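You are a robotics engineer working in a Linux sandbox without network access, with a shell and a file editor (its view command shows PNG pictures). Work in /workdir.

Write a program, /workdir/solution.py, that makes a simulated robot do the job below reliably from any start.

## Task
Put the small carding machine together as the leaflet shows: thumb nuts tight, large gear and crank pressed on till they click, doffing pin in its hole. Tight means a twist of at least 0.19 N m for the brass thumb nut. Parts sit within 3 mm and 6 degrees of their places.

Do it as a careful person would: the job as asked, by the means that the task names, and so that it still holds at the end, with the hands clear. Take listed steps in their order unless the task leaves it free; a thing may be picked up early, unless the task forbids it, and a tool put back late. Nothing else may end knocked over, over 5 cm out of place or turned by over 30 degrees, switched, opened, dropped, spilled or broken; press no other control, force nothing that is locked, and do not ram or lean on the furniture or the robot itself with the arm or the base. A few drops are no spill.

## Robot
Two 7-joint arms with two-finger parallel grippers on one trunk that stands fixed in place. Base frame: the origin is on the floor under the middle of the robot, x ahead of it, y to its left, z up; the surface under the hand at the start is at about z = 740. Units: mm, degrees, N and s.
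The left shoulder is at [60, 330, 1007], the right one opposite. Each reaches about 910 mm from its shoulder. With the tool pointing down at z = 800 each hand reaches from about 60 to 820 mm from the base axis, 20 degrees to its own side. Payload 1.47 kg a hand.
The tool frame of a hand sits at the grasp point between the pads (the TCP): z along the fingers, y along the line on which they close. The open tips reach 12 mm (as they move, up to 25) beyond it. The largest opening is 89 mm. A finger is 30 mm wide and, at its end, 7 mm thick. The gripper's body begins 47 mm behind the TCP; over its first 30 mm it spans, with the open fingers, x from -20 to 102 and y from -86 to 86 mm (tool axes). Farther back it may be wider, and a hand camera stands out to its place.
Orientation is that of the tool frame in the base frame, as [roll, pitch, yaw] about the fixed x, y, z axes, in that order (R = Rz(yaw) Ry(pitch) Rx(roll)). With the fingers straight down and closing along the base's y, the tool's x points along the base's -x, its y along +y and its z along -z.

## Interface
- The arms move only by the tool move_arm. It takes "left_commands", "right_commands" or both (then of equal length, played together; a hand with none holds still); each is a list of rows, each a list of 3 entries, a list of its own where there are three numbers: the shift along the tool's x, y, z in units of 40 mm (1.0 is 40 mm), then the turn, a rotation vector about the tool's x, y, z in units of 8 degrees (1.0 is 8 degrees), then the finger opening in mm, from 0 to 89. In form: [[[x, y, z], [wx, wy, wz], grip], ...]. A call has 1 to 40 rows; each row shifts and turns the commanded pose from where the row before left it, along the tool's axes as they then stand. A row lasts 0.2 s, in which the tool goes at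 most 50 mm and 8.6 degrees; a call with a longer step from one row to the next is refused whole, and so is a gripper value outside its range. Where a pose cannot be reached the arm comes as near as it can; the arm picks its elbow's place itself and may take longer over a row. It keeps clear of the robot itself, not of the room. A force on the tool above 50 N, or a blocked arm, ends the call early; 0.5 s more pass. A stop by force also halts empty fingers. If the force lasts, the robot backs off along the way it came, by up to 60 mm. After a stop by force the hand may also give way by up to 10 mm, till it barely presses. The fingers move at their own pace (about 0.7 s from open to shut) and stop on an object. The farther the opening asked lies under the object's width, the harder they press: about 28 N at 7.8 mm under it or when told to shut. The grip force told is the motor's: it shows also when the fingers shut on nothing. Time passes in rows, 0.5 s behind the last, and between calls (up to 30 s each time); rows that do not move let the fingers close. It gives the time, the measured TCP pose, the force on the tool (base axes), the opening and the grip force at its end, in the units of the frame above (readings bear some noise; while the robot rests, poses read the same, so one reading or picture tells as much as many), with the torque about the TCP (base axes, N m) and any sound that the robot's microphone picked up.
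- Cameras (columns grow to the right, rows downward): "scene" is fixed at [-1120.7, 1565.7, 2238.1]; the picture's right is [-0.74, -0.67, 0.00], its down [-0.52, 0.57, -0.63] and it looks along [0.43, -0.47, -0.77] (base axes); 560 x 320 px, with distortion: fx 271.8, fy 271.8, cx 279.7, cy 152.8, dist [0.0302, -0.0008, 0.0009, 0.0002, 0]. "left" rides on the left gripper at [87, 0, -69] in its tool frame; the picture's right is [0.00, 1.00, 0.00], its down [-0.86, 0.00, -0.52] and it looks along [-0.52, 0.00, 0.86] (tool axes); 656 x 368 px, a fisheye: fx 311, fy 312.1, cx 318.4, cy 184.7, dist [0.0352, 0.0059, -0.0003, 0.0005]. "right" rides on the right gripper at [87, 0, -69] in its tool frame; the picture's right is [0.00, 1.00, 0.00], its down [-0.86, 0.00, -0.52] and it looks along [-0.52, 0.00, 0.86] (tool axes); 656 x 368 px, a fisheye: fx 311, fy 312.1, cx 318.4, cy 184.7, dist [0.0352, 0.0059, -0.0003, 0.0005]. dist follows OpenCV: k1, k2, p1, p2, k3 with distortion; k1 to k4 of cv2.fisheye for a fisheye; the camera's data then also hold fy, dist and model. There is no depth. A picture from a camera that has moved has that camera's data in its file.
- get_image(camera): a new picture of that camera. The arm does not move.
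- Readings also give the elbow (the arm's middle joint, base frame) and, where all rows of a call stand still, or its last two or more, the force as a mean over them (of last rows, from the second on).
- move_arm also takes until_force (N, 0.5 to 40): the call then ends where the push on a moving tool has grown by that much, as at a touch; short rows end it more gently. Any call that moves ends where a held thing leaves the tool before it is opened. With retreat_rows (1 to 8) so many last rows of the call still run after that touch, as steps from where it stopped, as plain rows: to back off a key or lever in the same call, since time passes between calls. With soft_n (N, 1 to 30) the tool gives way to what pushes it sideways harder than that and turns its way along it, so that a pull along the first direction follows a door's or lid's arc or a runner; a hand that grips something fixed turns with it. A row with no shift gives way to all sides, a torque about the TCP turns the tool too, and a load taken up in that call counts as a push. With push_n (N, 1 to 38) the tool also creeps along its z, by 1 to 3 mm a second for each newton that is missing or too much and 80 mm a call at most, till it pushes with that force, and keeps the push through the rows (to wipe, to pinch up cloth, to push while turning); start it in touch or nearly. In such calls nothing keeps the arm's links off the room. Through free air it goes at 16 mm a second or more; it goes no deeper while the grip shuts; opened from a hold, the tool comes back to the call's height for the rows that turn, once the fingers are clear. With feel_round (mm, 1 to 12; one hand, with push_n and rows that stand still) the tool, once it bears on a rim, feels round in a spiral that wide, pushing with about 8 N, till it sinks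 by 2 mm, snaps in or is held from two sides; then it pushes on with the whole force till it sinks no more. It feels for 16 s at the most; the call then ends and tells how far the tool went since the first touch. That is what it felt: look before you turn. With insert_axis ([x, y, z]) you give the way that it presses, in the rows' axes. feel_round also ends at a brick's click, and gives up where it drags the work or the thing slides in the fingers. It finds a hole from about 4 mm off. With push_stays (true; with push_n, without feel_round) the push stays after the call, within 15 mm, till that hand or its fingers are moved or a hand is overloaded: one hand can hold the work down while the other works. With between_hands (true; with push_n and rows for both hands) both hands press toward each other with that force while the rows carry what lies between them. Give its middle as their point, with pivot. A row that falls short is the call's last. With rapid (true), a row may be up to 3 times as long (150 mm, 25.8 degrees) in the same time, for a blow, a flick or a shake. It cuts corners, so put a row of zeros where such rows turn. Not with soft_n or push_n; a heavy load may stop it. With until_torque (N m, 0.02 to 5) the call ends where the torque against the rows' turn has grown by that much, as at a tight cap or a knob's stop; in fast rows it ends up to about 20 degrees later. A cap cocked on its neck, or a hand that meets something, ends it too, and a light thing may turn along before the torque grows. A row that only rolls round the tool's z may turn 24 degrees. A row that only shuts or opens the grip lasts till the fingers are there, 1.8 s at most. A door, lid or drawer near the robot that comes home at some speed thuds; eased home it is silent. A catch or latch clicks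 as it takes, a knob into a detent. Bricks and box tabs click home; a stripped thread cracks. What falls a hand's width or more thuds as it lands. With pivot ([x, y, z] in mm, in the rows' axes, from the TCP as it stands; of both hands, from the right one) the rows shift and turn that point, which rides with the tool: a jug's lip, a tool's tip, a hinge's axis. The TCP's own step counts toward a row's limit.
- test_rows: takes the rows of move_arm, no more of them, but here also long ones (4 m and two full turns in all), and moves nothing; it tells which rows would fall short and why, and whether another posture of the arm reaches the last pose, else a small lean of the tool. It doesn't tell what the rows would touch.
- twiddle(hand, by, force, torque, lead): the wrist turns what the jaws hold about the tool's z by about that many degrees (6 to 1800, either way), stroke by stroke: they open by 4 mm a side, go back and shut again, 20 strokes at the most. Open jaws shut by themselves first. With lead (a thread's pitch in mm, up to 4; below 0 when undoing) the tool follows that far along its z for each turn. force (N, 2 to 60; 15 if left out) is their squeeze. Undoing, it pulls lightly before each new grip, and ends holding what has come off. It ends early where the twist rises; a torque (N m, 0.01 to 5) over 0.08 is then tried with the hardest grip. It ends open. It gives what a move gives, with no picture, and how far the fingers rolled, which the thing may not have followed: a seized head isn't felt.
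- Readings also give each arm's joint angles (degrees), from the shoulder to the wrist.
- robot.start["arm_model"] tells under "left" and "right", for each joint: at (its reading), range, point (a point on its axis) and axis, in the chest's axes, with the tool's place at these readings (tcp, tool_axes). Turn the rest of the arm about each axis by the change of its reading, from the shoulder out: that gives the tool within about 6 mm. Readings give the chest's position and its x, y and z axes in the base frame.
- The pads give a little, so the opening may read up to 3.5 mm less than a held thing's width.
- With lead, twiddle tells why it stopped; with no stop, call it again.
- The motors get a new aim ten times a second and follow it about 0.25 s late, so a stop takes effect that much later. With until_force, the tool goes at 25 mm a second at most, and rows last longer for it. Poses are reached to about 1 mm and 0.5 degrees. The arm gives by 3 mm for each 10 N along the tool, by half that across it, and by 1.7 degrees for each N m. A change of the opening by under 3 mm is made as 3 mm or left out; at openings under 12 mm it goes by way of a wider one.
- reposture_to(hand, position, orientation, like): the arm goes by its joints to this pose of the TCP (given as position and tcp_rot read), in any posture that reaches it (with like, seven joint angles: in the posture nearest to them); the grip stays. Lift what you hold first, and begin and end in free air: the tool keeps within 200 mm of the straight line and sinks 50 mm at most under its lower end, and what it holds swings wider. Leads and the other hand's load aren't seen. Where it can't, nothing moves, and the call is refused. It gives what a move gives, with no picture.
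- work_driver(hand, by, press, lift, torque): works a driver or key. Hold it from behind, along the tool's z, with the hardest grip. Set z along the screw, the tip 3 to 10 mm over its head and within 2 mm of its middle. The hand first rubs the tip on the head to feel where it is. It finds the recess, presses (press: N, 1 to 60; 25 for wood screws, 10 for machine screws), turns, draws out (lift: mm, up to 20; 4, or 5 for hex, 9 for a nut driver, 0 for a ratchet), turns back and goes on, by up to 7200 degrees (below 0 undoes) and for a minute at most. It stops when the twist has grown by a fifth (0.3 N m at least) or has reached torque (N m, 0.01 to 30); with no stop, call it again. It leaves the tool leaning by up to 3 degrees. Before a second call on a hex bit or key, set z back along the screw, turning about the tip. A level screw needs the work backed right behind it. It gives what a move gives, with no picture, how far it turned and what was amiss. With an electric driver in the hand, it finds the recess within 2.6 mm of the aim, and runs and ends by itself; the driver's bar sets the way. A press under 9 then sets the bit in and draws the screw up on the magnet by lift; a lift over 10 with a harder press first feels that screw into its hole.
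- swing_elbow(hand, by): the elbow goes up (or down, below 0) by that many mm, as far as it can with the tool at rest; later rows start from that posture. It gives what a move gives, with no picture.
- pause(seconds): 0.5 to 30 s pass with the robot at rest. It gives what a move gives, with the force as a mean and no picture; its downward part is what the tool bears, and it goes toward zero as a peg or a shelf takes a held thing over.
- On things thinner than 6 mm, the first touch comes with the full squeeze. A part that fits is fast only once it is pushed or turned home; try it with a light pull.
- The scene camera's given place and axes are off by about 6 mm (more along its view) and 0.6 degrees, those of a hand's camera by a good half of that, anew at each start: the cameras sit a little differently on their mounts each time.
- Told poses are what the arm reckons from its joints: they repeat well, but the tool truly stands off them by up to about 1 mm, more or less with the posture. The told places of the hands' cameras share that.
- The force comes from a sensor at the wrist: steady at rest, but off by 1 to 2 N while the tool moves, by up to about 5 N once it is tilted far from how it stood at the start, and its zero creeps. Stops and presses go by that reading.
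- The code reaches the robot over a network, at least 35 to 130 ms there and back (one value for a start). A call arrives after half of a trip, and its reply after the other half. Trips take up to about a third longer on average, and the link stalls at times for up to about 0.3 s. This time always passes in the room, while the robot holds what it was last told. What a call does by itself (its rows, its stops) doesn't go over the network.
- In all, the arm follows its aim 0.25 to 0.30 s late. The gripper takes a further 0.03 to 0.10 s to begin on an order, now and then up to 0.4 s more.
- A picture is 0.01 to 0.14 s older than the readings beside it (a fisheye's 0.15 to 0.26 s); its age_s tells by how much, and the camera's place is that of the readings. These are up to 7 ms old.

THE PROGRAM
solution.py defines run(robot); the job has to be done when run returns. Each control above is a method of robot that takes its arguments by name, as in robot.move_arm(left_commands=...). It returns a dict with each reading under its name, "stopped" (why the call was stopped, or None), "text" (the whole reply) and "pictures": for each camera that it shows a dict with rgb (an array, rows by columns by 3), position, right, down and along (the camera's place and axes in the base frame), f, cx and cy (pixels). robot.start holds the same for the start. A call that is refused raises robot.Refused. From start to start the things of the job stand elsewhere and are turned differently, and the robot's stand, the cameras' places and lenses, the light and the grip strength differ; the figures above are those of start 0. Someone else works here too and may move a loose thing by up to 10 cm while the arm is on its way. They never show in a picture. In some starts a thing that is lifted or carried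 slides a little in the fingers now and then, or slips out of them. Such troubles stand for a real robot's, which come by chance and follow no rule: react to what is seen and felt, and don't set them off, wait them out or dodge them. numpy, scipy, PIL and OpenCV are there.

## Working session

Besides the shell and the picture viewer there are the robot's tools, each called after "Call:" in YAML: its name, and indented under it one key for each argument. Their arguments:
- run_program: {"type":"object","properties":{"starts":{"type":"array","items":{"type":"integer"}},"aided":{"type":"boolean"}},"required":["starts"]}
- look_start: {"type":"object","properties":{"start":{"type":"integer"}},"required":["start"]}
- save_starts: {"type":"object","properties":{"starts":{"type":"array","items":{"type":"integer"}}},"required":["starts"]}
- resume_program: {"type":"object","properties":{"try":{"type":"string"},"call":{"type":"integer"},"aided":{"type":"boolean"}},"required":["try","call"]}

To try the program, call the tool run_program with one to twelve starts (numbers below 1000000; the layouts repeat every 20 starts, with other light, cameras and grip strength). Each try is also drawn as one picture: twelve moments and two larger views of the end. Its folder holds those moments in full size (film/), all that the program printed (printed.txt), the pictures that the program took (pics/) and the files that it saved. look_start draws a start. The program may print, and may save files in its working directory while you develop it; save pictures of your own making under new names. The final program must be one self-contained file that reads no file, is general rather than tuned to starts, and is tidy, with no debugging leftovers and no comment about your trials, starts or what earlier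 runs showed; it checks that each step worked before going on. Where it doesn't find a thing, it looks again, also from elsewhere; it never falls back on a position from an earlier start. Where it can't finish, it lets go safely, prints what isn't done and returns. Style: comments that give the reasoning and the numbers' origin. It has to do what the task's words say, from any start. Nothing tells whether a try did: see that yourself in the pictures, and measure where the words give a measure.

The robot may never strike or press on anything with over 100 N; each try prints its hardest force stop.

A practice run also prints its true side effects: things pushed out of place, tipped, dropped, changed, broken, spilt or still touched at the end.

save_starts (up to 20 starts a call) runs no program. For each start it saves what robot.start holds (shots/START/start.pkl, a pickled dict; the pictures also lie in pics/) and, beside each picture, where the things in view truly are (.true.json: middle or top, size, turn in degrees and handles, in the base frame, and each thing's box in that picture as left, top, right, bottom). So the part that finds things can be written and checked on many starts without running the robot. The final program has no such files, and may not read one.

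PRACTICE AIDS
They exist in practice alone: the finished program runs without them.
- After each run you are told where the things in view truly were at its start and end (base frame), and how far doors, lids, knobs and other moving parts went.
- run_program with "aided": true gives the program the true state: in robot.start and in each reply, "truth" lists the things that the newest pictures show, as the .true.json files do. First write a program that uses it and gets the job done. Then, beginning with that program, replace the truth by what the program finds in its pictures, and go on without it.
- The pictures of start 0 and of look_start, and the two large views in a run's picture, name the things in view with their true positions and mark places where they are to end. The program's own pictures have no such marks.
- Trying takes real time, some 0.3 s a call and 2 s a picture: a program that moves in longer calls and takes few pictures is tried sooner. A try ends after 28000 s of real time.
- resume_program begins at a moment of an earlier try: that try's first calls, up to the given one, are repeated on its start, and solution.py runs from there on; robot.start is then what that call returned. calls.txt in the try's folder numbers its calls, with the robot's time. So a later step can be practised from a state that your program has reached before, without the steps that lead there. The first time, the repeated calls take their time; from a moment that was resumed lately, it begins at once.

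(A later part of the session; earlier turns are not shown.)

```bash
cd /workdir && cat src/27_kinds.py src/30_pictures.py src/35_search.py src/40_room.py
```

```text
# A surface's ranges of hue (degrees: 0 is red, 90 yellow), saturation and lightness (natural logs
# of channel ratios), after the cast of camera and light is taken out by the table's colour.
Paint = collections.namedtuple("Paint", "hue saturation lightness")
ANY_HUE = (-180, 180)
GREEN = Paint((115, 150), (0.08, 0.2), (-0.6, 0.4))
BRONZE = Paint((45, 63), (0.4, 1.7), (-1.3, 0.4))
BRASS = Paint((69, 95), (0.25, 1.5), (-0.9, 1))
WOOD = Paint((50, 65), (0.25, 0.9), (-0.9, 0.5))
BROWN = Paint((30, 46), (0.18, 0.55), (-1.2, 0.1))
ORANGE = Paint((38, 62), (0.7, 2.2), (-1.3, 0.4))
RUST = Paint((29, 39), (0.4, 0.85), (-0.9, 0.2))
RED = Paint((10, 26), (0.45, 1.3), (-1.3, 0.3))
WHITE = Paint(ANY_HUE, (0, 0.1), (0.3, 2))
SLATE = Paint(ANY_HUE, (0, 0.08), (-1, -0.27))
BLACK = Paint(ANY_HUE, (0, 0.4), (-2.5, -0.8))


class Kind:
    """A kind of thing. count: how many there are; sure: a worth in pictures that wrong poses don't
    reach; paint: what it is sought by, and painted the piece that bears it; telling: the piece that
    shows which way round it lies; rests: the ways it can lie, the usual one first; floors: the heights
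    it can lie at (table, a tray's floor, its rim or chocks); period: the turn about z after which it
    looks the same (0 if round); flips: whether it does so upside down; lean: a tilt from which it
    safely falls back into its rest, some two thirds of the one at which it would topple."""

    def __init__(self, name, count, shape, sure, paint=None, painted=None, telling=None, rests=(),
                 floors=(0, 6, 13), period=360, flips=False, lean=0):
        self.name, self.count, self.shape, self.sure, self.floors, self.period = name, count, shape, sure, floors, period
        self.paint, self.painted, self.telling, self.lean = paint, painted or shape, telling, lean
        self.rests = [moved(R, -Z * apply(R, shape.skin)[:, 2].min()) for R in rests or [np.eye(4)]]
        # Posts and pin stand only in their rack.
        self.flat_rests = [R for R in self.rests[name in ("post", "pin"):] if np.abs(R[2, :3]).max() > 0.99]
        self.sides = [np.eye(4)] + [pose(shape.middle) @ turn(X, 180) @ pose(-shape.middle)] * flips
        step = period or (360 if name == "drum" else 15)  # the drum has to keep its weight on the pads' faces
        self.twins = [turn(Z, angle) @ side for angle in range(0, 360, step) for side in self.sides]

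    def deviation(self, A, B):
        """Distance and angle between two poses, leaving out turns that change nothing."""
        distance = np.linalg.norm(apply(A, self.shape.middle) - apply(B, self.shape.middle))
        if self.period:
            return distance, min(gap(A @ S, B)[1] for S in self.twins)
        return distance, min(angle_between((A @ S)[:3, 2], B[:3, 2]) for S in self.sides)

    def levelled(self, T):
        """T laid flat, if it is as near to that as a fit can tell; and a round thing with its x level."""
        if not self.period and abs(T[2, 2]) < 0.99:
            T = T @ turn(Z, heading(T[2, :3]) - 90)
        middle = pose(apply(T, self.shape.middle))
        ups = [(R @ S)[2, :3] for R in self.flat_rests for S in self.twins] if self.period else [
            np.sign(T[2, 2]) * Z, unit(T[2, :3] * (1, 1, 0))]
        up = T[:3, :3] @ max(ups, key=lambda up: up @ T[2, :3])
        tilt = angle_between(up, Z)
        if tilt > 5 or np.radians(tilt) * self.shape.radius > 1.5:
            return T
        return middle @ swing(up, Z) @ inverse(middle) @ T


def tipped(axis, *angles):
    return [turn(axis, angle) for angle in angles]


def rod(radius, z0, z1, x=0):
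    return Shape(rods=[(x, 0, radius, z0, z1)], step=1.5)


KINDS = {kind.name: kind for kind in [
    Kind("tray", 2, TRAY, 0.42, floors=[0], period=180),
    Kind("frame", 1, FRAME, 0.5, floors=[0]),
    Kind("drum", 1, DRUM, 0.42, RUST, rod(49.5, -45, 45), rod(3.8, 82, 108), tipped(X, 90, 32), [8], 0),
    Kind("large gear", 1, LARGE_GEAR, 0.5, ORANGE, rests=tipped(X, 0, 155), period=0, lean=30),
    Kind("small gear", 1, SMALL_GEAR, 0.55, ORANGE, rests=tipped(X, 0, 180, 132, 25, 90), period=0, lean=55),
    Kind("roller", 1, ROLLER, 0.42, SLATE, rod(18, -45, 45), rod(3.8, 81, 93), tipped(X, 90), [8], 0),
    Kind("crank", 1, CRANK, 0.5, WOOD, rod(8, 10, 55, 52), rests=tipped(X, 0, 90, -90), floors=[4], lean=10),
    Kind("pan", 1, PAN, 0.5, WHITE, Shape(PAN.boxes[:1]), lean=30),
    Kind("brush", 1, BRUSH, 0.55, WHITE, Shape(BRUSH.boxes[:1]), rests=tipped(Y, 0, 90, 180), period=180, lean=40),
    Kind("rail", 2, RAIL, 0.53, BROWN, rests=tipped(X, 0, 25, 90), period=180, flips=True, lean=40),
    Kind("rack", 1, RACK, 0.52, WOOD, floors=[6], period=180),
    Kind("pin", 1, PIN, 0.42, RED, rod(7.5, 58, 118), rests=tipped(X, 0, 90), floors=[5], period=0),
    Kind("post", 2, POST, 0.45, BLACK, rod(6.9, 10.5, 60), rests=tipped(X, 0, 90), floors=[20, 3], period=0, flips=True),
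    Kind("nut", 4, NUT, 0.57, BRASS, rests=tipped(X, 0, 25, 50, 90, 180), floors=[0, 6], period=0),
    Kind("block", 4, BLOCK, 0.49, BRONZE, rests=tipped(X, 0, 90, 180) + tipped(Y, 90), floors=[0, 6], period=180,
         lean=30)]}
# ----------------------------------------------------------------------------
# Pictures, and fitting shapes to the edges in them.
# ----------------------------------------------------------------------------

CLEAR_EDGE = 12.0  # colour change per pixel from which an edge counts in full; grain makes about 3
WIDE_REACH = 30  # pixels: some 20 mm from the usual viewing distance
TABLE_TINT = np.array([-0.07, -0.09, 0.0])  # the table's log(R/G), log(B/G) against those of grey


def tints(rgb):
    """log(R/G), log(B/G) and log(G); the offset keeps grain in dark pixels from counting."""
    red, green, blue = np.moveaxis(np.log(rgb + 8), -1, 0)
    return np.stack([red - green, blue - green, green], -1)


def table_tint(pictures):
    """The tint of the greenest quarter of what the pictures show between the arms."""
    grid = plan_grid((350, -500), (750, 500), 6, TABLE).reshape(-1, 3)
    seen = np.concatenate([tints(p.sample(p.project(grid[p.shows(grid)])[None])[0]) for p in pictures])
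    seen = seen[seen[:, 2] > np.median(seen[:, 2]) - 0.5]
    greenness = -3 * seen[:, 0] - seen[:, 1]
    return np.median(seen[greenness > np.percentile(greenness, 75)], 0)


def plan_grid(low, high, cell, z):
    x, y = np.meshgrid(np.arange(low[0], high[0], cell), np.arange(low[1], high[1], cell), indexing="ij")
    return np.stack([x, y, z + 0 * x], -1)


class Picture:
    def __init__(self, data, tool, width, mount, tint):
        """tool, width: the hand's pose and opening; mount: the camera in the tool frame; tint: the
        table's, as this camera shows it. The camera's told place is not used, as it can be 2 mm off
        the told tool's, and the hand goes by that one."""
        self.rgb = cv2.GaussianBlur(data["rgb"].astype(np.float32), (0, 0), 0.6)
        self.tool = tool
        self.focal = np.array([data["f"], data["fy"]])
        self.centre = np.array([data["cx"], data["cy"]])
        self.dist = data["dist"]
        self.blinds = [Thing(hand_shape(round(width), whole=False), tool)]  # the hand, and then what it carries
        self.tint, self.painted = tint, {}
        self.remount(mount)

    def remount(self, mount):
        self.camera = self.tool @ mount
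        self.eye = self.camera[:3, 3]

    def _stretch(self, angle):
        k, t = self.dist, angle ** 2
        return 1 + t * (k[0] + t * (k[1] + t * (k[2] + t * k[3])))

    def project(self, points, camera=None):
        camera = self.camera if camera is None else camera
        p = (np.asarray(points, float) - camera[:3, 3]) @ camera[:3, :3]
        r = np.hypot(p[..., 0], p[..., 1]) + 1e-9
        angle = np.minimum(np.arctan2(r, p[..., 2]), 1.6)
        return self.centre + self.focal * p[..., :2] * (angle * self._stretch(angle) / r)[..., None]

    def ray(self, pixels):
        p = (np.asarray(pixels, float) - self.centre) / self.focal
        angle = r = np.linalg.norm(p, axis=-1, keepdims=True) + 1e-9
        for _ in range(6):
            angle = r / self._stretch(angle)
        return np.concatenate([p / r * np.sin(angle), np.cos(angle)], -1) @ self.camera[:3, :3].T

    def at_height(self, pixels, z):
        ray = self.ray(pixels)
        return self.eye + ray * (z - self.eye[2]) / np.minimum(ray[..., 2:], -1e-3)

    def inside(self, pixels, margin=4):
        """Within the picture, and short of the lens's dark corners."""
        size = np.array(self.rgb.shape[1::-1])
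        return (((pixels > margin) & (pixels < size - 1 - margin)).all(-1)
                & (np.linalg.norm((pixels - self.centre) / self.focal, axis=-1) < 1.05))

    def sample(self, pixels, image=None):
        pixels = pixels.astype(np.float32)
        return cv2.remap(self.rgb if image is None else image, pixels[..., 0], pixels[..., 1],
                         cv2.INTER_LINEAR, borderMode=cv2.BORDER_REPLICATE)

    def looks_like(self, paint):
        """For each pixel, how well it goes with this paint, from 0 to 1. Where red is
        overexposed, the surface may be redder than it shows."""
        if paint not in self.painted:
            red, blue, lightness = np.moveaxis(tints(self.rgb) - (self.tint - TABLE_TINT).astype(np.float32), -1, 0)
            red = red + np.float32([0, 0.3, 0.6])[:, None, None] * (self.rgb[..., 0] > 245)
            values = np.degrees(np.arctan2(-blue, red)), np.hypot(red, blue), lightness
            fades = 6, 0.25 * max(paint.saturation[0], 0.1), 0.12
            beyond = [(value - np.clip(value, *span)) / fade for value, span, fade in zip(values, paint, fades)]
            self.painted[paint] = np.exp(-sum(b ** 2 for b in beyond)).max(0)
        return self.painted[paint]

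    def shows(self, points, others=()):
        """Which points are in view: hidden neither by the hand nor by the other things."""
        seen = self.inside(self.project(points))
        rays = unit(points - self.eye)
        for thing in [*self.blinds, *others]:
            way = thing.middle - self.eye
            doubt = seen & (way @ way - (rays @ way) ** 2 < thing.shape.radius ** 2)
            if doubt.any():
                back, grow = inverse(thing.T), 1.0 if thing in self.blinds else -0.15
                seen[doubt] = ~thing.shape.hides(apply(back, points[doubt]), apply(back, self.eye), grow)
        return seen

    def shows_of(self, grid, others=()):
        """The same for a plan grid; every third point each way tells enough."""
        coarse = grid[1::3, 1::3]
        seen = self.shows(coarse.reshape(-1, 3), others).reshape(coarse.shape[:2])
        return cv2.resize(np.float32(seen), grid.shape[1::-1])

    def outline(self, shape, T, others=()):
        """The shape's edge points in view: their rows in shape.outline, places in the shape's frame,
        pixels, and unit normals in the picture."""
        edges = shape.outline(apply(inverse(T), self.eye))
        rows = np.flatnonzero(self.shows(apply(T, edges[:, :3]), [Thing(shape, T), *others]))
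        points = edges[rows, :3]
        pixels = self.project(apply(T, points))
        along = unit(self.project(apply(T, points + 0.1 * edges[rows, 3:])) - pixels)
        return rows, points, pixels, along[:, ::-1] * (1, -1)

    def peaks(self, pixels, normals, reach):
        """Along each normal, in half pixels from -reach to reach: how steep an edge peaks there
        (else 0), and its exact offset."""
        offsets = np.arange(-reach - 1, reach + 1.01, 0.5)
        across = pixels[:, None] + normals[:, None] * offsets[:, None]
        along = (normals[:, ::-1] * (1, -1))[:, None]
        profile = sum(self.sample(across + along * k) for k in (-1, 0, 1)) / 3
        slope = np.linalg.norm(profile[:, 2:] - profile[:, :-2], axis=2)
        before, here, after = slope[:, :-2], slope[:, 1:-1], slope[:, 2:]
        peak = (here >= before) & (here > after)
        return here * peak, offsets[2:-2] + 0.25 * peak * (before - after) / np.minimum(before - 2 * here + after, -1e-6)

    def find_edges(self, pixels, normals, reach):
        """The offset along each normal of the likeliest edge within reach, and its steepness."""
        steepness, offsets = self.peaks(pixels, normals, reach)
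        best = np.arange(len(pixels)), np.argmax(np.sqrt(steepness) * np.exp(-(offsets / reach) ** 2), 1)
        return offsets[best], steepness[best]

    def match(self, pixels, normals, reach):
        """Offsets to the edges, and weights that play down faint and far ones."""
        offsets, steepness = self.find_edges(pixels, normals, reach)
        return offsets, np.minimum(steepness / CLEAR_EDGE, 1) ** 2 / (1 + (3 * offsets / reach) ** 2)


def best_change(peaks, J, slack, x):
    """Search widely for the change of x that puts most edge points on peaks; J tells how each
    point moves with it. Keeps the best guesses and scatters round them, ever more narrowly."""
    random = np.random.default_rng(0)
    pick = random.permutation(len(J))[:500]
    peaks, J = np.minimum(peaks[pick] / CLEAR_EDGE, 1).astype(np.float32) ** 2, J[pick]
    guesses = np.vstack([0 * x, 1.3 * slack * random.normal(size=(2500, len(x))) - x])
    for blur in (2.5, 2.0, 1.5, 1.2, 1.0, 0.8):
        worth = np.zeros_like(peaks)
        for k in range(-int(4 * blur), int(4 * blur) + 1):
            worth = np.maximum(worth, np.roll(peaks, k, 1) * np.exp(-(k / 2 / blur) ** 2))
        worth[:, [0, -1]] = 0
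        column = np.clip(2 * J @ guesses.T + peaks.shape[1] / 2, 0, peaks.shape[1] - 1).astype(int)
        score = np.take_along_axis(worth, column, 1).sum(0) - (((x + guesses) / slack) ** 2).sum(1)
        best = guesses[np.argsort(-score)[:40]]
        scatter = np.linalg.cholesky(np.linalg.inv(J.T @ J / len(J) * (2.5 / blur) ** 2 + np.diag((3 / slack) ** 2)))
        guesses = np.vstack([best, best.repeat(20, 0) + random.normal(size=(800, len(x))) @ scatter.T])
    return best[0]


def align(sightings, x, slack, searches):
    """Change the numbers x, which are expected within slack of zero, till the shapes' edges lie on
    those in the pictures. A sighting is a picture, a shape, its pose as a function of x, and the
    things that may hide it. Gives x and the spread that is left in it."""
    slack = spread = np.maximum(slack, 1e-3)
    for reach in [WIDE_REACH] * searches + [2.5, 2, 1.5]:
        J, found = [], []
        for picture, shape, place, others in sightings:
            T = place(x)
            _, points, pixels, normals = picture.outline(shape, T, others)
            if len(points):
                varied = np.array([apply(place(x + dx), points) for dx in 1e-3 * np.eye(len(x))])
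                J.append(((picture.project(varied) - pixels) * normals).sum(2).T / 1e-3)
                found.append(picture.peaks(pixels, normals, reach)[0] if reach == WIDE_REACH
                             else np.stack(picture.match(pixels, normals, reach), 1))
        if not J:
            break
        J, found = np.concatenate(J), np.concatenate(found)
        if reach == WIDE_REACH:
            x = x + best_change(found, J, slack, x)
        else:
            offsets, weights = found.T
            H = J.T @ (J * weights[:, None]) + np.diag(slack ** -2.0)
            x = x + np.linalg.solve(H, J.T @ (weights * offsets) - x / slack ** 2)
            spread = np.sqrt(np.diag(np.linalg.inv(H)))
    return x, spread


def fit(shape, expected, pictures, slack, pivot=None, others=(), searches=1):
    """The pose near the expected one at which the shape fits the pictures best. slack tells how far
    off it may be: three shifts and three turns in the pivot's frame (else at its middle, in base axes)."""
    pivot = pose(apply(expected, shape.middle)) if pivot is None else pivot
    local = inverse(pivot) @ expected

    def place(x):
        return pivot @ nudge(x) @ local
    return place(align([(picture, shape, place, others) for picture in pictures], np.zeros(6), slack, searches)[0])


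def calibrate(pictures, things, others, searches):
    """Find how a camera truly sits on its mount, from the open fingers and from things that stand flat
    and are seen from all sides. Moves the things and the pictures' cameras; gives the mount."""
    def place(x, k):
        return things[k].T @ standing(x[6 + 3 * k], x[7 + 3 * k], 0, x[8 + 3 * k])

    def seeming(picture, k, x):
        T = picture.tool if k is None else place(x, k)
        return picture.camera @ inverse(nudge(x)) @ inverse(picture.camera) @ T

    blend = copy.copy(pictures[0])  # in the pictures' mean, the fingers stand out from a blur
    blend.rgb, blend.blinds = np.mean([picture.rgb for picture in pictures], 0), []
    sightings = [(blend, FINGERS, functools.partial(seeming, blend, None), [])] + [
        (picture, thing.shape, functools.partial(seeming, picture, k), [other for other in others if other is not thing])
        for k, thing in enumerate(things) for picture in pictures]
    slack = np.r_[2, 2, 4, 0.4, 0.4, 0.4, np.tile((3, 3, 1.5), len(things))]
    x, _ = align(sightings, 0 * slack, slack, searches)
    for k, thing in enumerate(things):
        thing.T = place(x, k)
    mount = inverse(blend.tool) @ blend.camera @ nudge(x)
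    for picture in pictures:
        picture.remount(mount)
    return mount


def agreement(shape, T, pictures, others=(), within=1):
    """The share of the shape's edges in view that the pictures bear out, within so many pixels."""
    found = [np.zeros(3)]
    for picture in pictures:
        _, _, pixels, normals = picture.outline(shape, T, others)
        if len(pixels):
            offsets, steepness = picture.find_edges(pixels, normals, 2 * within)
            found.append(np.minimum(steepness / CLEAR_EDGE, 1) * np.exp(-(offsets / within) ** 2))
    return np.concatenate(found).mean()


def plan_view(pictures, paint, grid, others=()):
    """For each point of a grid, how well the pictures agree that there is this paint. What lies
    higher or lower falls on other points in each picture, so the geometric mean thins it out;
    one added vote against does the same for points that few pictures show."""
    total, count = np.full(grid.shape[:2], np.log(0.1)), np.ones(grid.shape[:2])
    for picture in pictures:
        seen = picture.shows_of(grid, others)
        total += seen * np.log(0.1 + picture.sample(picture.project(grid), picture.looks_like(paint)))
        count += seen
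    return np.exp(total / count) - 0.1
# ----------------------------------------------------------------------------
# Searching for things: their paint in a plan view gives guesses, their edges decide.
# ----------------------------------------------------------------------------

def bare_table(pictures, grid):
    """From 0 to 1, whether some picture shows the table's green at each point of the grid."""
    return np.minimum(sum(p.shows_of(grid) * p.sample(p.project(grid), p.looks_like(GREEN)) for p in pictures), 1)


def stencil(shape, T, cell, blur):
    """Weights for a plan view, about the shape's middle: plus on its outline from above, minus on a
    band round it that starts beyond the view's blur."""
    half = int((shape.radius + 2 * blur + 6) / cell) + 1
    grid = plan_grid((-half * cell,) * 2, ((half + 0.5) * cell,) * 2, cell, -500) + apply(T, shape.middle)
    covered = shape.hides(apply(inverse(T), grid.reshape(-1, 3)), apply(inverse(T), 1e6 * Z)).reshape(grid.shape[:2])
    away = cv2.distanceTransform(np.uint8(~covered), cv2.DIST_L2, 3) * cell
    band = (away > blur) & (away < 2 * blur + 2 + cell)
    return np.float32(covered / covered.sum() - band / band.sum())


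def guesses(kind, rest, pictures, low, high, others, floors):
    """Likely poses of a thing that lies in this way between the corners low and high, the best first."""
    cell = np.clip(kind.painted.radius / 25, 2, 5)
    weights = stencil(kind.painted, rest, cell, 3 if kind.paint else 12)
    heights = apply(rest, kind.painted.skin)[:, 2]
    around = (kind.period or 1) if abs(rest[2, 2]) > 0.99 else 360
    found = []
    for floor in TABLE + np.array(floors):
        if kind.paint:  # upper faces are lit and show the paint best
            grid = plan_grid(low, high, cell, floor + 0.75 * heights.max() + 0.25 * heights.min())
            view = np.float32(plan_view(pictures, kind.paint, grid, others))
            for other in others:
                view[other.shape.distance(apply(inverse(other.T), grid.reshape(-1, 3))).reshape(view.shape) < 2] = 0
        else:
            grid = plan_grid(low, high, cell, floor)
            view = np.float32(1 - bare_table(pictures, grid))
        # Steps of yaw that move the thing's ends by 8 mm leave less than the edge fit can make up.
        for yaw in np.linspace(0, around, int(np.radians(around) * kind.shape.radius / 8) + 1, endpoint=False):
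            spin = cv2.getRotationMatrix2D((len(weights) // 2,) * 2, yaw, 1)
            score = cv2.filter2D(view, -1, cv2.warpAffine(weights, spin, weights.shape), borderType=cv2.BORDER_REPLICATE)
            peaks = (score == cv2.dilate(score, np.ones((9, 9)))) & (score > max(0.02, 0.2 * score.max()))
            found += [(value, x, y, floor, yaw) for value, (x, y, _) in zip(score[peaks], grid[peaks])]
    centred = moved(rest, -apply(rest, kind.painted.middle) * (1, 1, 0))
    return (standing(*guess[1:]) @ centred for guess in sorted(found, reverse=True))


def best_views(pictures, point, others, count):
    """The pictures that show a point from nearest."""
    seeing = [p for p in pictures if p.inside(p.project(point), 15) and p.shows(point[None], others)[0]]
    return sorted(seeing, key=lambda p: np.linalg.norm(p.eye - point))[:count]


def paint_share(kind, T, pictures, others=()):
    """How much of what the thing would show of its painted part has that paint."""
    found = [np.zeros(1)]
    for picture in pictures:
        points = apply(T, kind.painted.skin[::1 + len(kind.painted.skin) // 300])
        points = points[picture.shows(points, [Thing(kind.shape, T), *others])]
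        if len(points):
            found.append(picture.sample(picture.project(points)[None], picture.looks_like(kind.paint))[0])
    return np.concatenate(found).mean()


def worth(kind, T, pictures, others):
    """How well the pictures bear out this pose, by its edges and its paint."""
    edges = agreement(kind.shape, T, pictures, others)
    if kind.telling:
        edges = 0.7 * edges + 0.3 * agreement(kind.telling, T, pictures, [*others, Thing(kind.painted, T)])
    return edges * (0.5 + 0.5 * paint_share(kind, T, pictures, others)) if kind.paint else edges


def settle(kind, T, pictures, others):
    """Fit a thing from a rough guess: paint tells least along a thing's length, and a turn may
    move its ends by some 6 mm. Trays and the frame stand flat on the table."""
    size = kind.shape.high - kind.shape.low
    turns = np.minimum(np.degrees(12 / np.sqrt(size @ size - size ** 2)), 15)
    slack = np.r_[3 + 0.06 * size, turns] if kind.paint else np.r_[5, 5, 0, 0, 0, turns[2]]
    return fit(kind.shape, T, pictures, slack, T @ pose(kind.shape.middle), others)


def candidates(kind, rest, pictures, low, high, others, floors):
    """Things fitted from the best guesses, each with its worth."""
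    tried = []
    for T in guesses(kind, rest, pictures, low, high, others, floors):
        if not any(np.less(kind.deviation(T, U), (10, np.degrees(13 / kind.shape.radius))).all() for U in tried):
            tried.append(T)
            views = best_views(pictures, apply(T, kind.shape.middle), (), 4 if kind.paint else 6)
            T = settle(kind, T, views, others)
            # What one picture alone shows may be any other thing at another depth.
            yield Thing(kind.shape, T, kind, worth(kind, T, views, others) * min(1, 0.3 + 0.35 * len(views)))


def overlaps(thing, other):
    return (clearance(thing.shape, thing.T, [other], 0) < -3
            or np.mean(other.shape.distance(apply(inverse(other.T) @ thing.T, thing.shape.skin[::5])) < 1) > 0.45)


def search(kind, count, pictures, low, high, others, known=(), floors=None):
    """So many things of a kind, as far as there are any between the corners low and high: those
    that the pictures bear out best and that lie neither in each other nor in the others. The known
    ones compete too."""
    def preference(thing):
        # A plain underside matches the outline as well as the top does, so it has to win clearly.
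        return thing.worth * (1.15 if angle_between(thing.T[2, :3], kind.rests[0][2, :3]) < 60 else 1)

    pool, found = list(known), list(known)
    for rest in kind.rests:
        fitted = candidates(kind, rest, pictures, low, high, others, floors or kind.floors)
        for tries, new in enumerate(itertools.islice(fitted, 28 + 4 * count)):
            if not any(overlaps(new, other) for other in others):
                pool.append(new)
            found = []
            for thing in sorted(pool, key=preference, reverse=True):
                if len(found) < count and all(np.linalg.norm((thing.middle - other.middle)[:2]) > 12
                                              and not overlaps(thing, other) for other in found):
                    found.append(thing)
            if tries > 2 + count and len(found) == count and all(thing.worth > kind.sure for thing in found):
                return found
    return found
# ----------------------------------------------------------------------------
# The room: the table, the walls or shelves beside it, and the leaflet at its back.
# ----------------------------------------------------------------------------

class Room:
    LEAFLET_LEAN, LEAFLET_TOP = 0.4, TABLE + 285  # to be safe: it leans back by 0.58 and is 265 high

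    def __init__(self, pictures, things):
        grid = plan_grid((150, -950), (1150, 950), 5, TABLE)
        bare = cv2.morphologyEx(np.uint8(bare_table(pictures, grid) > 0.5), cv2.MORPH_OPEN, np.ones((4, 4)))
        _, labels, stats, _ = cv2.connectedComponentsWithStats(bare)
        bare = (bare > 0) & (stats[labels, cv2.CC_STAT_AREA] > 600)
        self.low, self.high = grid[bare].min(0)[:2], grid[bare].max(0)[:2]

        # The leaflet is the largest patch that is neither bare nor near the trays or the frame.
        points = grid.reshape(-1, 3)
        unknown = ~bare.ravel() & (self.inset(points) > 10)
        for thing in things:
            unknown &= thing.shape.distance(apply(inverse(thing.T), points)) > 15
        unknown = cv2.morphologyEx(np.uint8(unknown).reshape(bare.shape), cv2.MORPH_OPEN, np.ones((9, 9)))
        count, labels, stats, _ = cv2.connectedComponentsWithStats(unknown)
        leaflet = labels == 1 + np.argmax(stats[1:, cv2.CC_STAT_AREA]) if count > 1 else unknown > 0
        # Its foot, as an x for each y, widened by 20 mm to either side.
        self.ys = grid[0, :, 1]
        self.foot = cv2.erode(np.float32(np.where(leaflet, grid[..., 0], 2000).min(0)), np.ones((9, 1))).ravel()

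    def inset(self, points):
        """How far within the table's edges points lie."""
        return np.minimum(points[..., :2] - self.low, self.high - points[..., :2]).min(-1)

    def before_leaflet(self, points):
        foot = np.interp(points[..., 1], self.ys, self.foot) + self.LEAFLET_LEAN * (points[..., 2] - TABLE)
        return np.maximum(foot - points[..., 0], points[..., 2] - self.LEAFLET_TOP)

    def space(self, points):
        """How far points keep from the leaflet and from the walls, which may stand right at the table's sides."""
        y = points[..., 1]
        return np.minimum(np.minimum(y - self.low[1], self.high[1] - y), self.before_leaflet(points))
```

```bash
cd /workdir && cat dev/build.py dev/debug.py dev/ed.py dev/l.sh dev/v.py; cat dev/par.sh; ls runs | tail -30; cat tmp/el.py
```

```text
"""build.py [--final] [--from RUNDIR CALL] extra.py..."""
import sys,glob,pickle,base64,zlib,os
os.chdir('/workdir'); a=sys.argv[1:]
src=''.join(open(f).read().rstrip('\n')+'\n\n\n' for f in sorted(glob.glob('src/*.py')))
if a[:1]==['--final']: out=src.rstrip('\n')+'\n'
else:
    out=src
    if a[:1]==['--from']:
        d=glob.glob(f'runs/{a[1]}*')[0]
        out+=f"_N0={a[2]}\n_STATE='{base64.b64encode(zlib.compress(open(f'{d}/state_{a[2]}.pkl','rb').read())).decode()}'\n"; a=a[3:]
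    else: out+='_STATE=None\n'
    if a[:1]==['--until']: out+=f'_UNTIL={a[1]}\n'; a=a[2:]
    out+=open('dev/debug.py').read()+''.join(open(f).read() for f in a)
compile(out,'s','exec'); open('solution.py','w').write(out); print(len(out.split('\n')),'lines')
# ---- development only ----
import pickle as _pk, base64 as _b64, time as _time, zlib as _zl, traceback as _tb
_LOG=open('log.txt','w'); _PICS=open('pics.stream','wb'); _N=[globals().get('_N0',0)]; _NP=[0]; _JOB=[]; _T0=_time.time()
def _f(x):
    if isinstance(x,np.ndarray) and x.shape==(4,4): return f'<{np.round(x[:3,3],1).tolist()} hx{heading(x[:3,0]):.1f} z{np.round(x[:3,2],3).tolist()}>'
    if isinstance(x,(np.ndarray,float,np.floating)): return np.round(x,2).tolist()
    if isinstance(x,(list,tuple)) and x and isinstance(x[0],(float,np.floating)): return np.round(x,2).tolist()
    return x
def log(*a): print(' '.join(str(_f(x)) for x in a).replace(', ',','),file=_LOG,flush=True)
class _Spy:
    def __init__(s,robot):
        s._r=robot; s.start=robot.start; s.Refused=robot.Refused
        if _STATE: s.start=dict(robot.pause(seconds=0.5)); _N[0]+=1; s.start['pictures']={k:dict(right=X,down=Y,along=Z,position=X) for k in('left','right')}
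    def __getattr__(s,name):
        def call(**k):
            _N[0]+=1
            try: r=getattr(s._r,name)(**k)
            except s.Refused as e: log(f'  #{_N[0]} {name} REFUSED',e); raise
            side=k.get('hand') or k.get('camera') or ('right' if 'right_commands' in k and 'left_commands' not in k else 'left' if 'left_commands' in k else getattr(s,'_side') if '_side' in s.__dict__ else 'left')
            s._side=side
            opts={a:(len(b) if 'commands' in a else _f(b)) for a,b in k.items() if a not in('hand','camera','position','orientation','like','insert_axis')}
            extra=[l for l in r['text'].split('\n') if l and not l.startswith(('left_','right_','chest','t:','stops so far')) and 'joints allow' not in l]
            if name in('get_image',): log(f'  #{_N[0]} image {side} P{_NP[0]}',r.get(side+'_position'))
            elif side+'_position' in r: log(f'  #{_N[0]} t{r["t"]:.0f} {side[0]} {name[:5]}',*[f'{a[:7]}={b}' for a,b in opts.items()],r[side+'_position'],r[side+'_tcp_rot'],'F',r[side+'_ft_force'],'M',r[side+'_wrist_torque'],'w',r[side+'_width'],r[side+'_grip_force'],'q',[round(q) for q in r[side+'_joint angles']],'ely',round(r[side+'_elbow'][1]),*[e.replace('stopped in row','STOP').replace('the force on the tool changed by as much as was asked; the commanded pose now lies on the row','touch').replace("'s line, as far along as the tool got",'')[:260] for e in extra])
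            else: log(f'  #{_N[0]} {name}',*extra)
            if 'left_commands' in k and 'right_commands' in k: log('        r',r['right_position'],r['right_tcp_rot'],'F',r['right_ft_force'],'M',r['right_wrist_torque'],'w',r['right_width'],'q',[round(q) for q in r['right_joint angles']],'ely',round(r['right_elbow'][1]))
            return r
        return call
def _spylook(s):
    data=s.robot.get_image(camera=s.side)['pictures'][s.side]; c=dict(data); c['rgb']=cv2.imencode('.png',data['rgb'])[1]; j=_JOB[0]
    c.update(tcp=(s.T[:3,3],s.T[:3,:3]),hand=s.side,width=s.width,v2=1,mount=s.mount,tint=s.tint,call=_N[0],things=[(t.kind.name,t.T,t.seat is not None) for t in j.things],held=j.things.index(s.held) if s.held in j.things else None)
    _pk.dump(c,_PICS); _PICS.flush(); p=Picture(data,s.T,s.width,s.mount,s.tint); p.number=_NP[0]; _NP[0]+=1
    return p
Arm.look=_spylook
def checkpoint(job,step):
    st=dict(things=[(t.kind.name,t.T,t.seat,t.worth) for t in job.things],room=job.room.__dict__,known=job.frame_known_to and job.frame_known_to.side,
        arms={a.side:dict(mount=a.mount,grip=a.grip,tint=a.tint) for a in job.arms},step=step,call=_N[0])
    _pk.dump(st,open(f'state_{_N[0]}.pkl','wb')); log(f'== STEP {step} {"frame" if step==0 else "end" if step>len(SEATS) else SEATS[step-1].name} call {_N[0]} real {_time.time()-_T0:.0f} cpu {_time.process_time():.0f}')
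def restore(job,st):
    job.things=[]
    for n,T,seat,w in st['things']: t=Thing(KINDS[n].shape,T,KINDS[n],w); t.seat=seat; job.things.append(t)
    job.frame,job.trays=job.things[0],job.things[1:3]; job.room=Room.__new__(Room); job.room.__dict__.update(st['room'])
    for a in job.arms:
        a.__dict__.update(st['arms'][a.side])
        if a.mount[0,3]<50: a.mount=pose((87,0,-69),Rotation.from_euler('xyz',(-31.13,0,90),degrees=True).as_matrix())@a.mount
    job.frame_known_to={a.side:a for a in job.arms}.get(st['known']); return st['step']
def _trace(cls,name,after,before=None):
    f=getattr(cls,name)
    def g(s,*a,**k):
        b=before(s,*a) if before else None; r=f(s,*a,**k); after(s,r,b,*a); return r
    setattr(cls,name,g)
def _d(A,B): return np.r_[A[:3,3]-B[:3,3],rotation_vector(A@inverse(B))].round(1)
_trace(Inspector,'refit',lambda s,r,b,t,P,*a: log('refit',t.kind.name,r,t.T,'by',_d(t.T,b),'w',t.worth,[worth(t.kind,t.T,[p],s.others(t)) for p in P]),lambda s,t,*a:t.T)
_trace(Inspector,'fit_frame',lambda s,r,b,arm,P: log('frame',arm.side,r,s.frame.T,'by',_d(s.frame.T,b),'w',s.frame.worth),lambda s,*a:s.frame.T)
_trace(Inspector,'find_parts',lambda s,r,b,*a: [log('found',t.kind.name,t.T,t.worth) for t in s.things if t.seat is None]+[log('mount',a.mount[:3,3],Rotation.from_matrix(a.mount[:3,:3]).as_euler('xyz',degrees=True)) for a in s.arms]+[log('room',s.room.low,s.room.high,s.room.foot.min())])
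def _hold(s,r,b,arm):
    D=arm.hold@inverse(b); p=[0,0,finger_tip(arm.width)-5]; bl=r.blinds.pop(); ag=[agreement(arm.held.shape,arm.T@h,[r],within=2) for h in (b,arm.hold)]; r.blinds.append(bl)
    log('hold',arm.held.kind.name,apply(D,p)-p,rotation_vector(D),'agree',ag,'frame',agreement(FRAME,s.frame.T,[r],s.others(s.frame)))
_trace(Assembler,'check_hold',_hold,lambda s,arm:arm.hold)
_trace(Assembler,'fetch',lambda s,r,b,seat: log('fetched',seat.name,r.arm.side,'final',r.grasp.final,'tilt',tilt_of(r.arm.T),'goal',r.goal))
_ins=Assembler.insert
def _insert(s,seat,move):
    arm=move.arm; rd=arm.read; last=[None]
    def read(reply):
        r=rd(reply)
        if arm.held:
            d=_d(inverse(s.frame.T)@arm.held.T,inverse(s.frame.T)@move.goal)
            if np.linalg.norm(d[:3])<seat.lead+12: log('     rel',d)
        return r
    arm.read=read
    try: return _ins(s,seat,move)
    finally: del arm.read
Assembler.insert=_insert
_conf=Assembler.inspect
def _confirm(s,seat):
    global worth
    w=worth; t=s.placed[0]
    def spy(k,T,P,o):
        v=w(k,T,P,o)
        if k is t.kind: log('confirm',k.name,_d(inverse(s.frame.T)@T,t.seat),'w',v)
        return v
    worth=spy
    try: return _conf(s,seat)
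    finally: worth=w
Assembler.inspect=_confirm
_print=print
def print(*a,**k):
    if 'file' in k: return _print(*a,**k)
    log('!!',*a); _print(f'#{_N[0]}',*[str(x)[:150] for x in a])
def run(robot):
    robot=_Spy(robot); job=Assembler(robot); _JOB.append(job)
    steps=[job.place_frame]+[functools.partial(job.build,seat) for seat in SEATS]; k=0
    try:
        if _STATE: k=restore(job,_pk.loads(_zl.decompress(_b64.b64decode(_STATE))))
        else: job.survey()
        while k<min(len(steps),globals().get('_UNTIL',99)):
            checkpoint(job,k); job.attempt(steps[k]); k+=1
        checkpoint(job,k); print('done',k)
        for a in job.arms: job.park(a)
    except (Trouble,robot.Refused) as e: print('STOPPED at step',k,e)
    except Exception: log(_tb.format_exc()); print('CRASH',_tb.format_exc()[-140:])
def sub(f,a,b,n=1):
    f='/workdir/'+(f if '/' in f else __import__('glob').glob(f'/workdir/src/{f}*')[0][9:]); s=open(f).read(); assert s.count(a)>=1,(f,a); assert n==0 or s.count(a)==n,(f,a,s.count(a)); open(f,'w').write(s.replace(a,b))
def cut(f,a,b,new):
    """replace from the start of a up to (not including) b"""
    f=__import__('glob').glob(f'/workdir/src/{f}*')[0]; s=open(f).read(); i=s.index(a); j=s.index(b,i+1) if b else len(s); open(f,'w').write(s[:i]+new+s[j:])
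#!/bin/bash
# l.sh RUN FROM TO : log lines between two call numbers, compact
f=$(ls -d /workdir/runs/$1*|head -1)/log.txt
awk -v a=$2 -v b=$3 '{ if (match($0,/^  #[0-9]+/)) n=substr($0,4,RLENGTH-3)+0; if (n>=a && n<=b) print }' $f | sed -e 's/move_ [a-z_]*=/mv/' -e 's/; the commanded pose is now the measured one//' -e 's/ (\(left\|right\) hand)//' -e 's/\.0\b//g' | if [ -z "$4" ]; then sed -e 's/ M \[[^]]*\]//' -e 's/ ely -*[0-9]*//' | grep -v ' image '; else cat; fi | cut -c1-${W:-230}
"""v.py RUN p1 p2 ... : pictures with the believed things drawn in -> tmp/a.png"""
exec(open('/workdir/dev/lib.py').read())
a=sys.argv[1:]; ims=[]; S=None; draw=True; z=float(os.environ.get('Z',0.98))
for x in a:
    if x=='raw': draw=False; continue
    if 'start' in x: S=stream(x); continue
    c=S[int(x)]; p=topic(c); th=[Thing(KINDS[n].shape,T) for n,T,s in c['things']]
    items=[(t.shape,t.T) for t,(n,_,_) in zip(th,c['things']) if n!='tray'] if draw else []
    im=np.clip(p.raw,0,255).astype(np.uint8)[:,:,::-1].copy(); im=cv2.resize(im,None,fx=z,fy=z,interpolation=cv2.INTER_CUBIC)
    for sh,T in items:
        for u,v in (p.outline(sh,T,th)[2]+.5)*z-.5: cv2.circle(im,(int(u*16),int(v*16)),6,(255,255,0),-1,cv2.LINE_AA,4)
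    cv2.putText(im,f'P{x} #{c["call"]}',(4,14),0,.5,(0,0,255),2); ims.append(im)
sheet(ims,'tmp/a.png',min(len(ims),int(os.environ.get('C',2))))
#!/bin/bash
# par.sh script : runs it on the 20 layouts, two at a time
export OMP_NUM_THREADS=1 OPENBLAS_NUM_THREADS=1
python3 $1 0 1 2 3 4 5 6 7 8 9 > tmp/o1 2>&1 & python3 $1 10 11 12 13 14 15 16 17 18 19 > tmp/o2 2>&1; wait; cat tmp/o1 tmp/o2
018_start33
018_start34
018_start35
018_start36
018_start37
018_start38
018_start39
019_start45
019_start48
020_start60
020_start63
020_start69
020_start74
021_start80
021_start83
021_start94
022_start80
023_start80
024_start100
024_start101
024_start102
024_start103
024_start104
024_start105
024_start106
024_start107
024_start108
024_start109
024_start110
024_start111
exec(open('dev/lib.py').read())
import re,glob,types
st=pickle.load(open('shots/0/start.pkl','rb')); rb=types.SimpleNamespace(start=st); arms={'l':Arm(rb,'left'),'r':Arm(rb,'right')}
pat=re.compile(r'#(\d+) t(\d+) (\w) (\w+) (.*?)\[([-\d.,]+)\] \[([-\d.,]+)\] F.* q \[([-\d,]+)\] ely (-?\d+)')
def rows(run):
    for l in open(glob.glob(f'runs/{run}*')[0]+'/log.txt'):
        m=pat.search(l)
        if m:
            p,r,q=(np.array(eval(m.group(k)),float) for k in(6,7,8))
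            yield int(m.group(1)),int(m.group(2)),m.group(3),m.group(4),pose(p,Rotation.from_euler('xyz',r,degrees=True).as_matrix()),q,int(m.group(9)),l
if __name__=='__main__':
  for run in sys.argv[1:]:
    prev=None; out=[]; tl=0
    for n,t,s,name,T,q,ey,l in rows(run):
        if s!='r': continue
        P=arms[s].posture(T)
        if (ey<-395 and (prev is None or abs(prev[1]-ey)>8)) or name in('swing','repos'): out.append(f'#{n} {name[:2]} {T[:3,3].round().astype(int).tolist()} t{tilt_of(T):.0f} q3 {prev[0][2] if prev else 0:.0f}>{q[2]:.0f} q7 {prev[0][6] if prev else 0:.0f}>{q[6]:.0f} ely {prev[1] if prev else 0}>{ey} model {P.elbow[1]:.0f} dt{t-tl}')
        prev=q,ey; tl=t
    print(run,len(out)); print('\n'.join(out))
```

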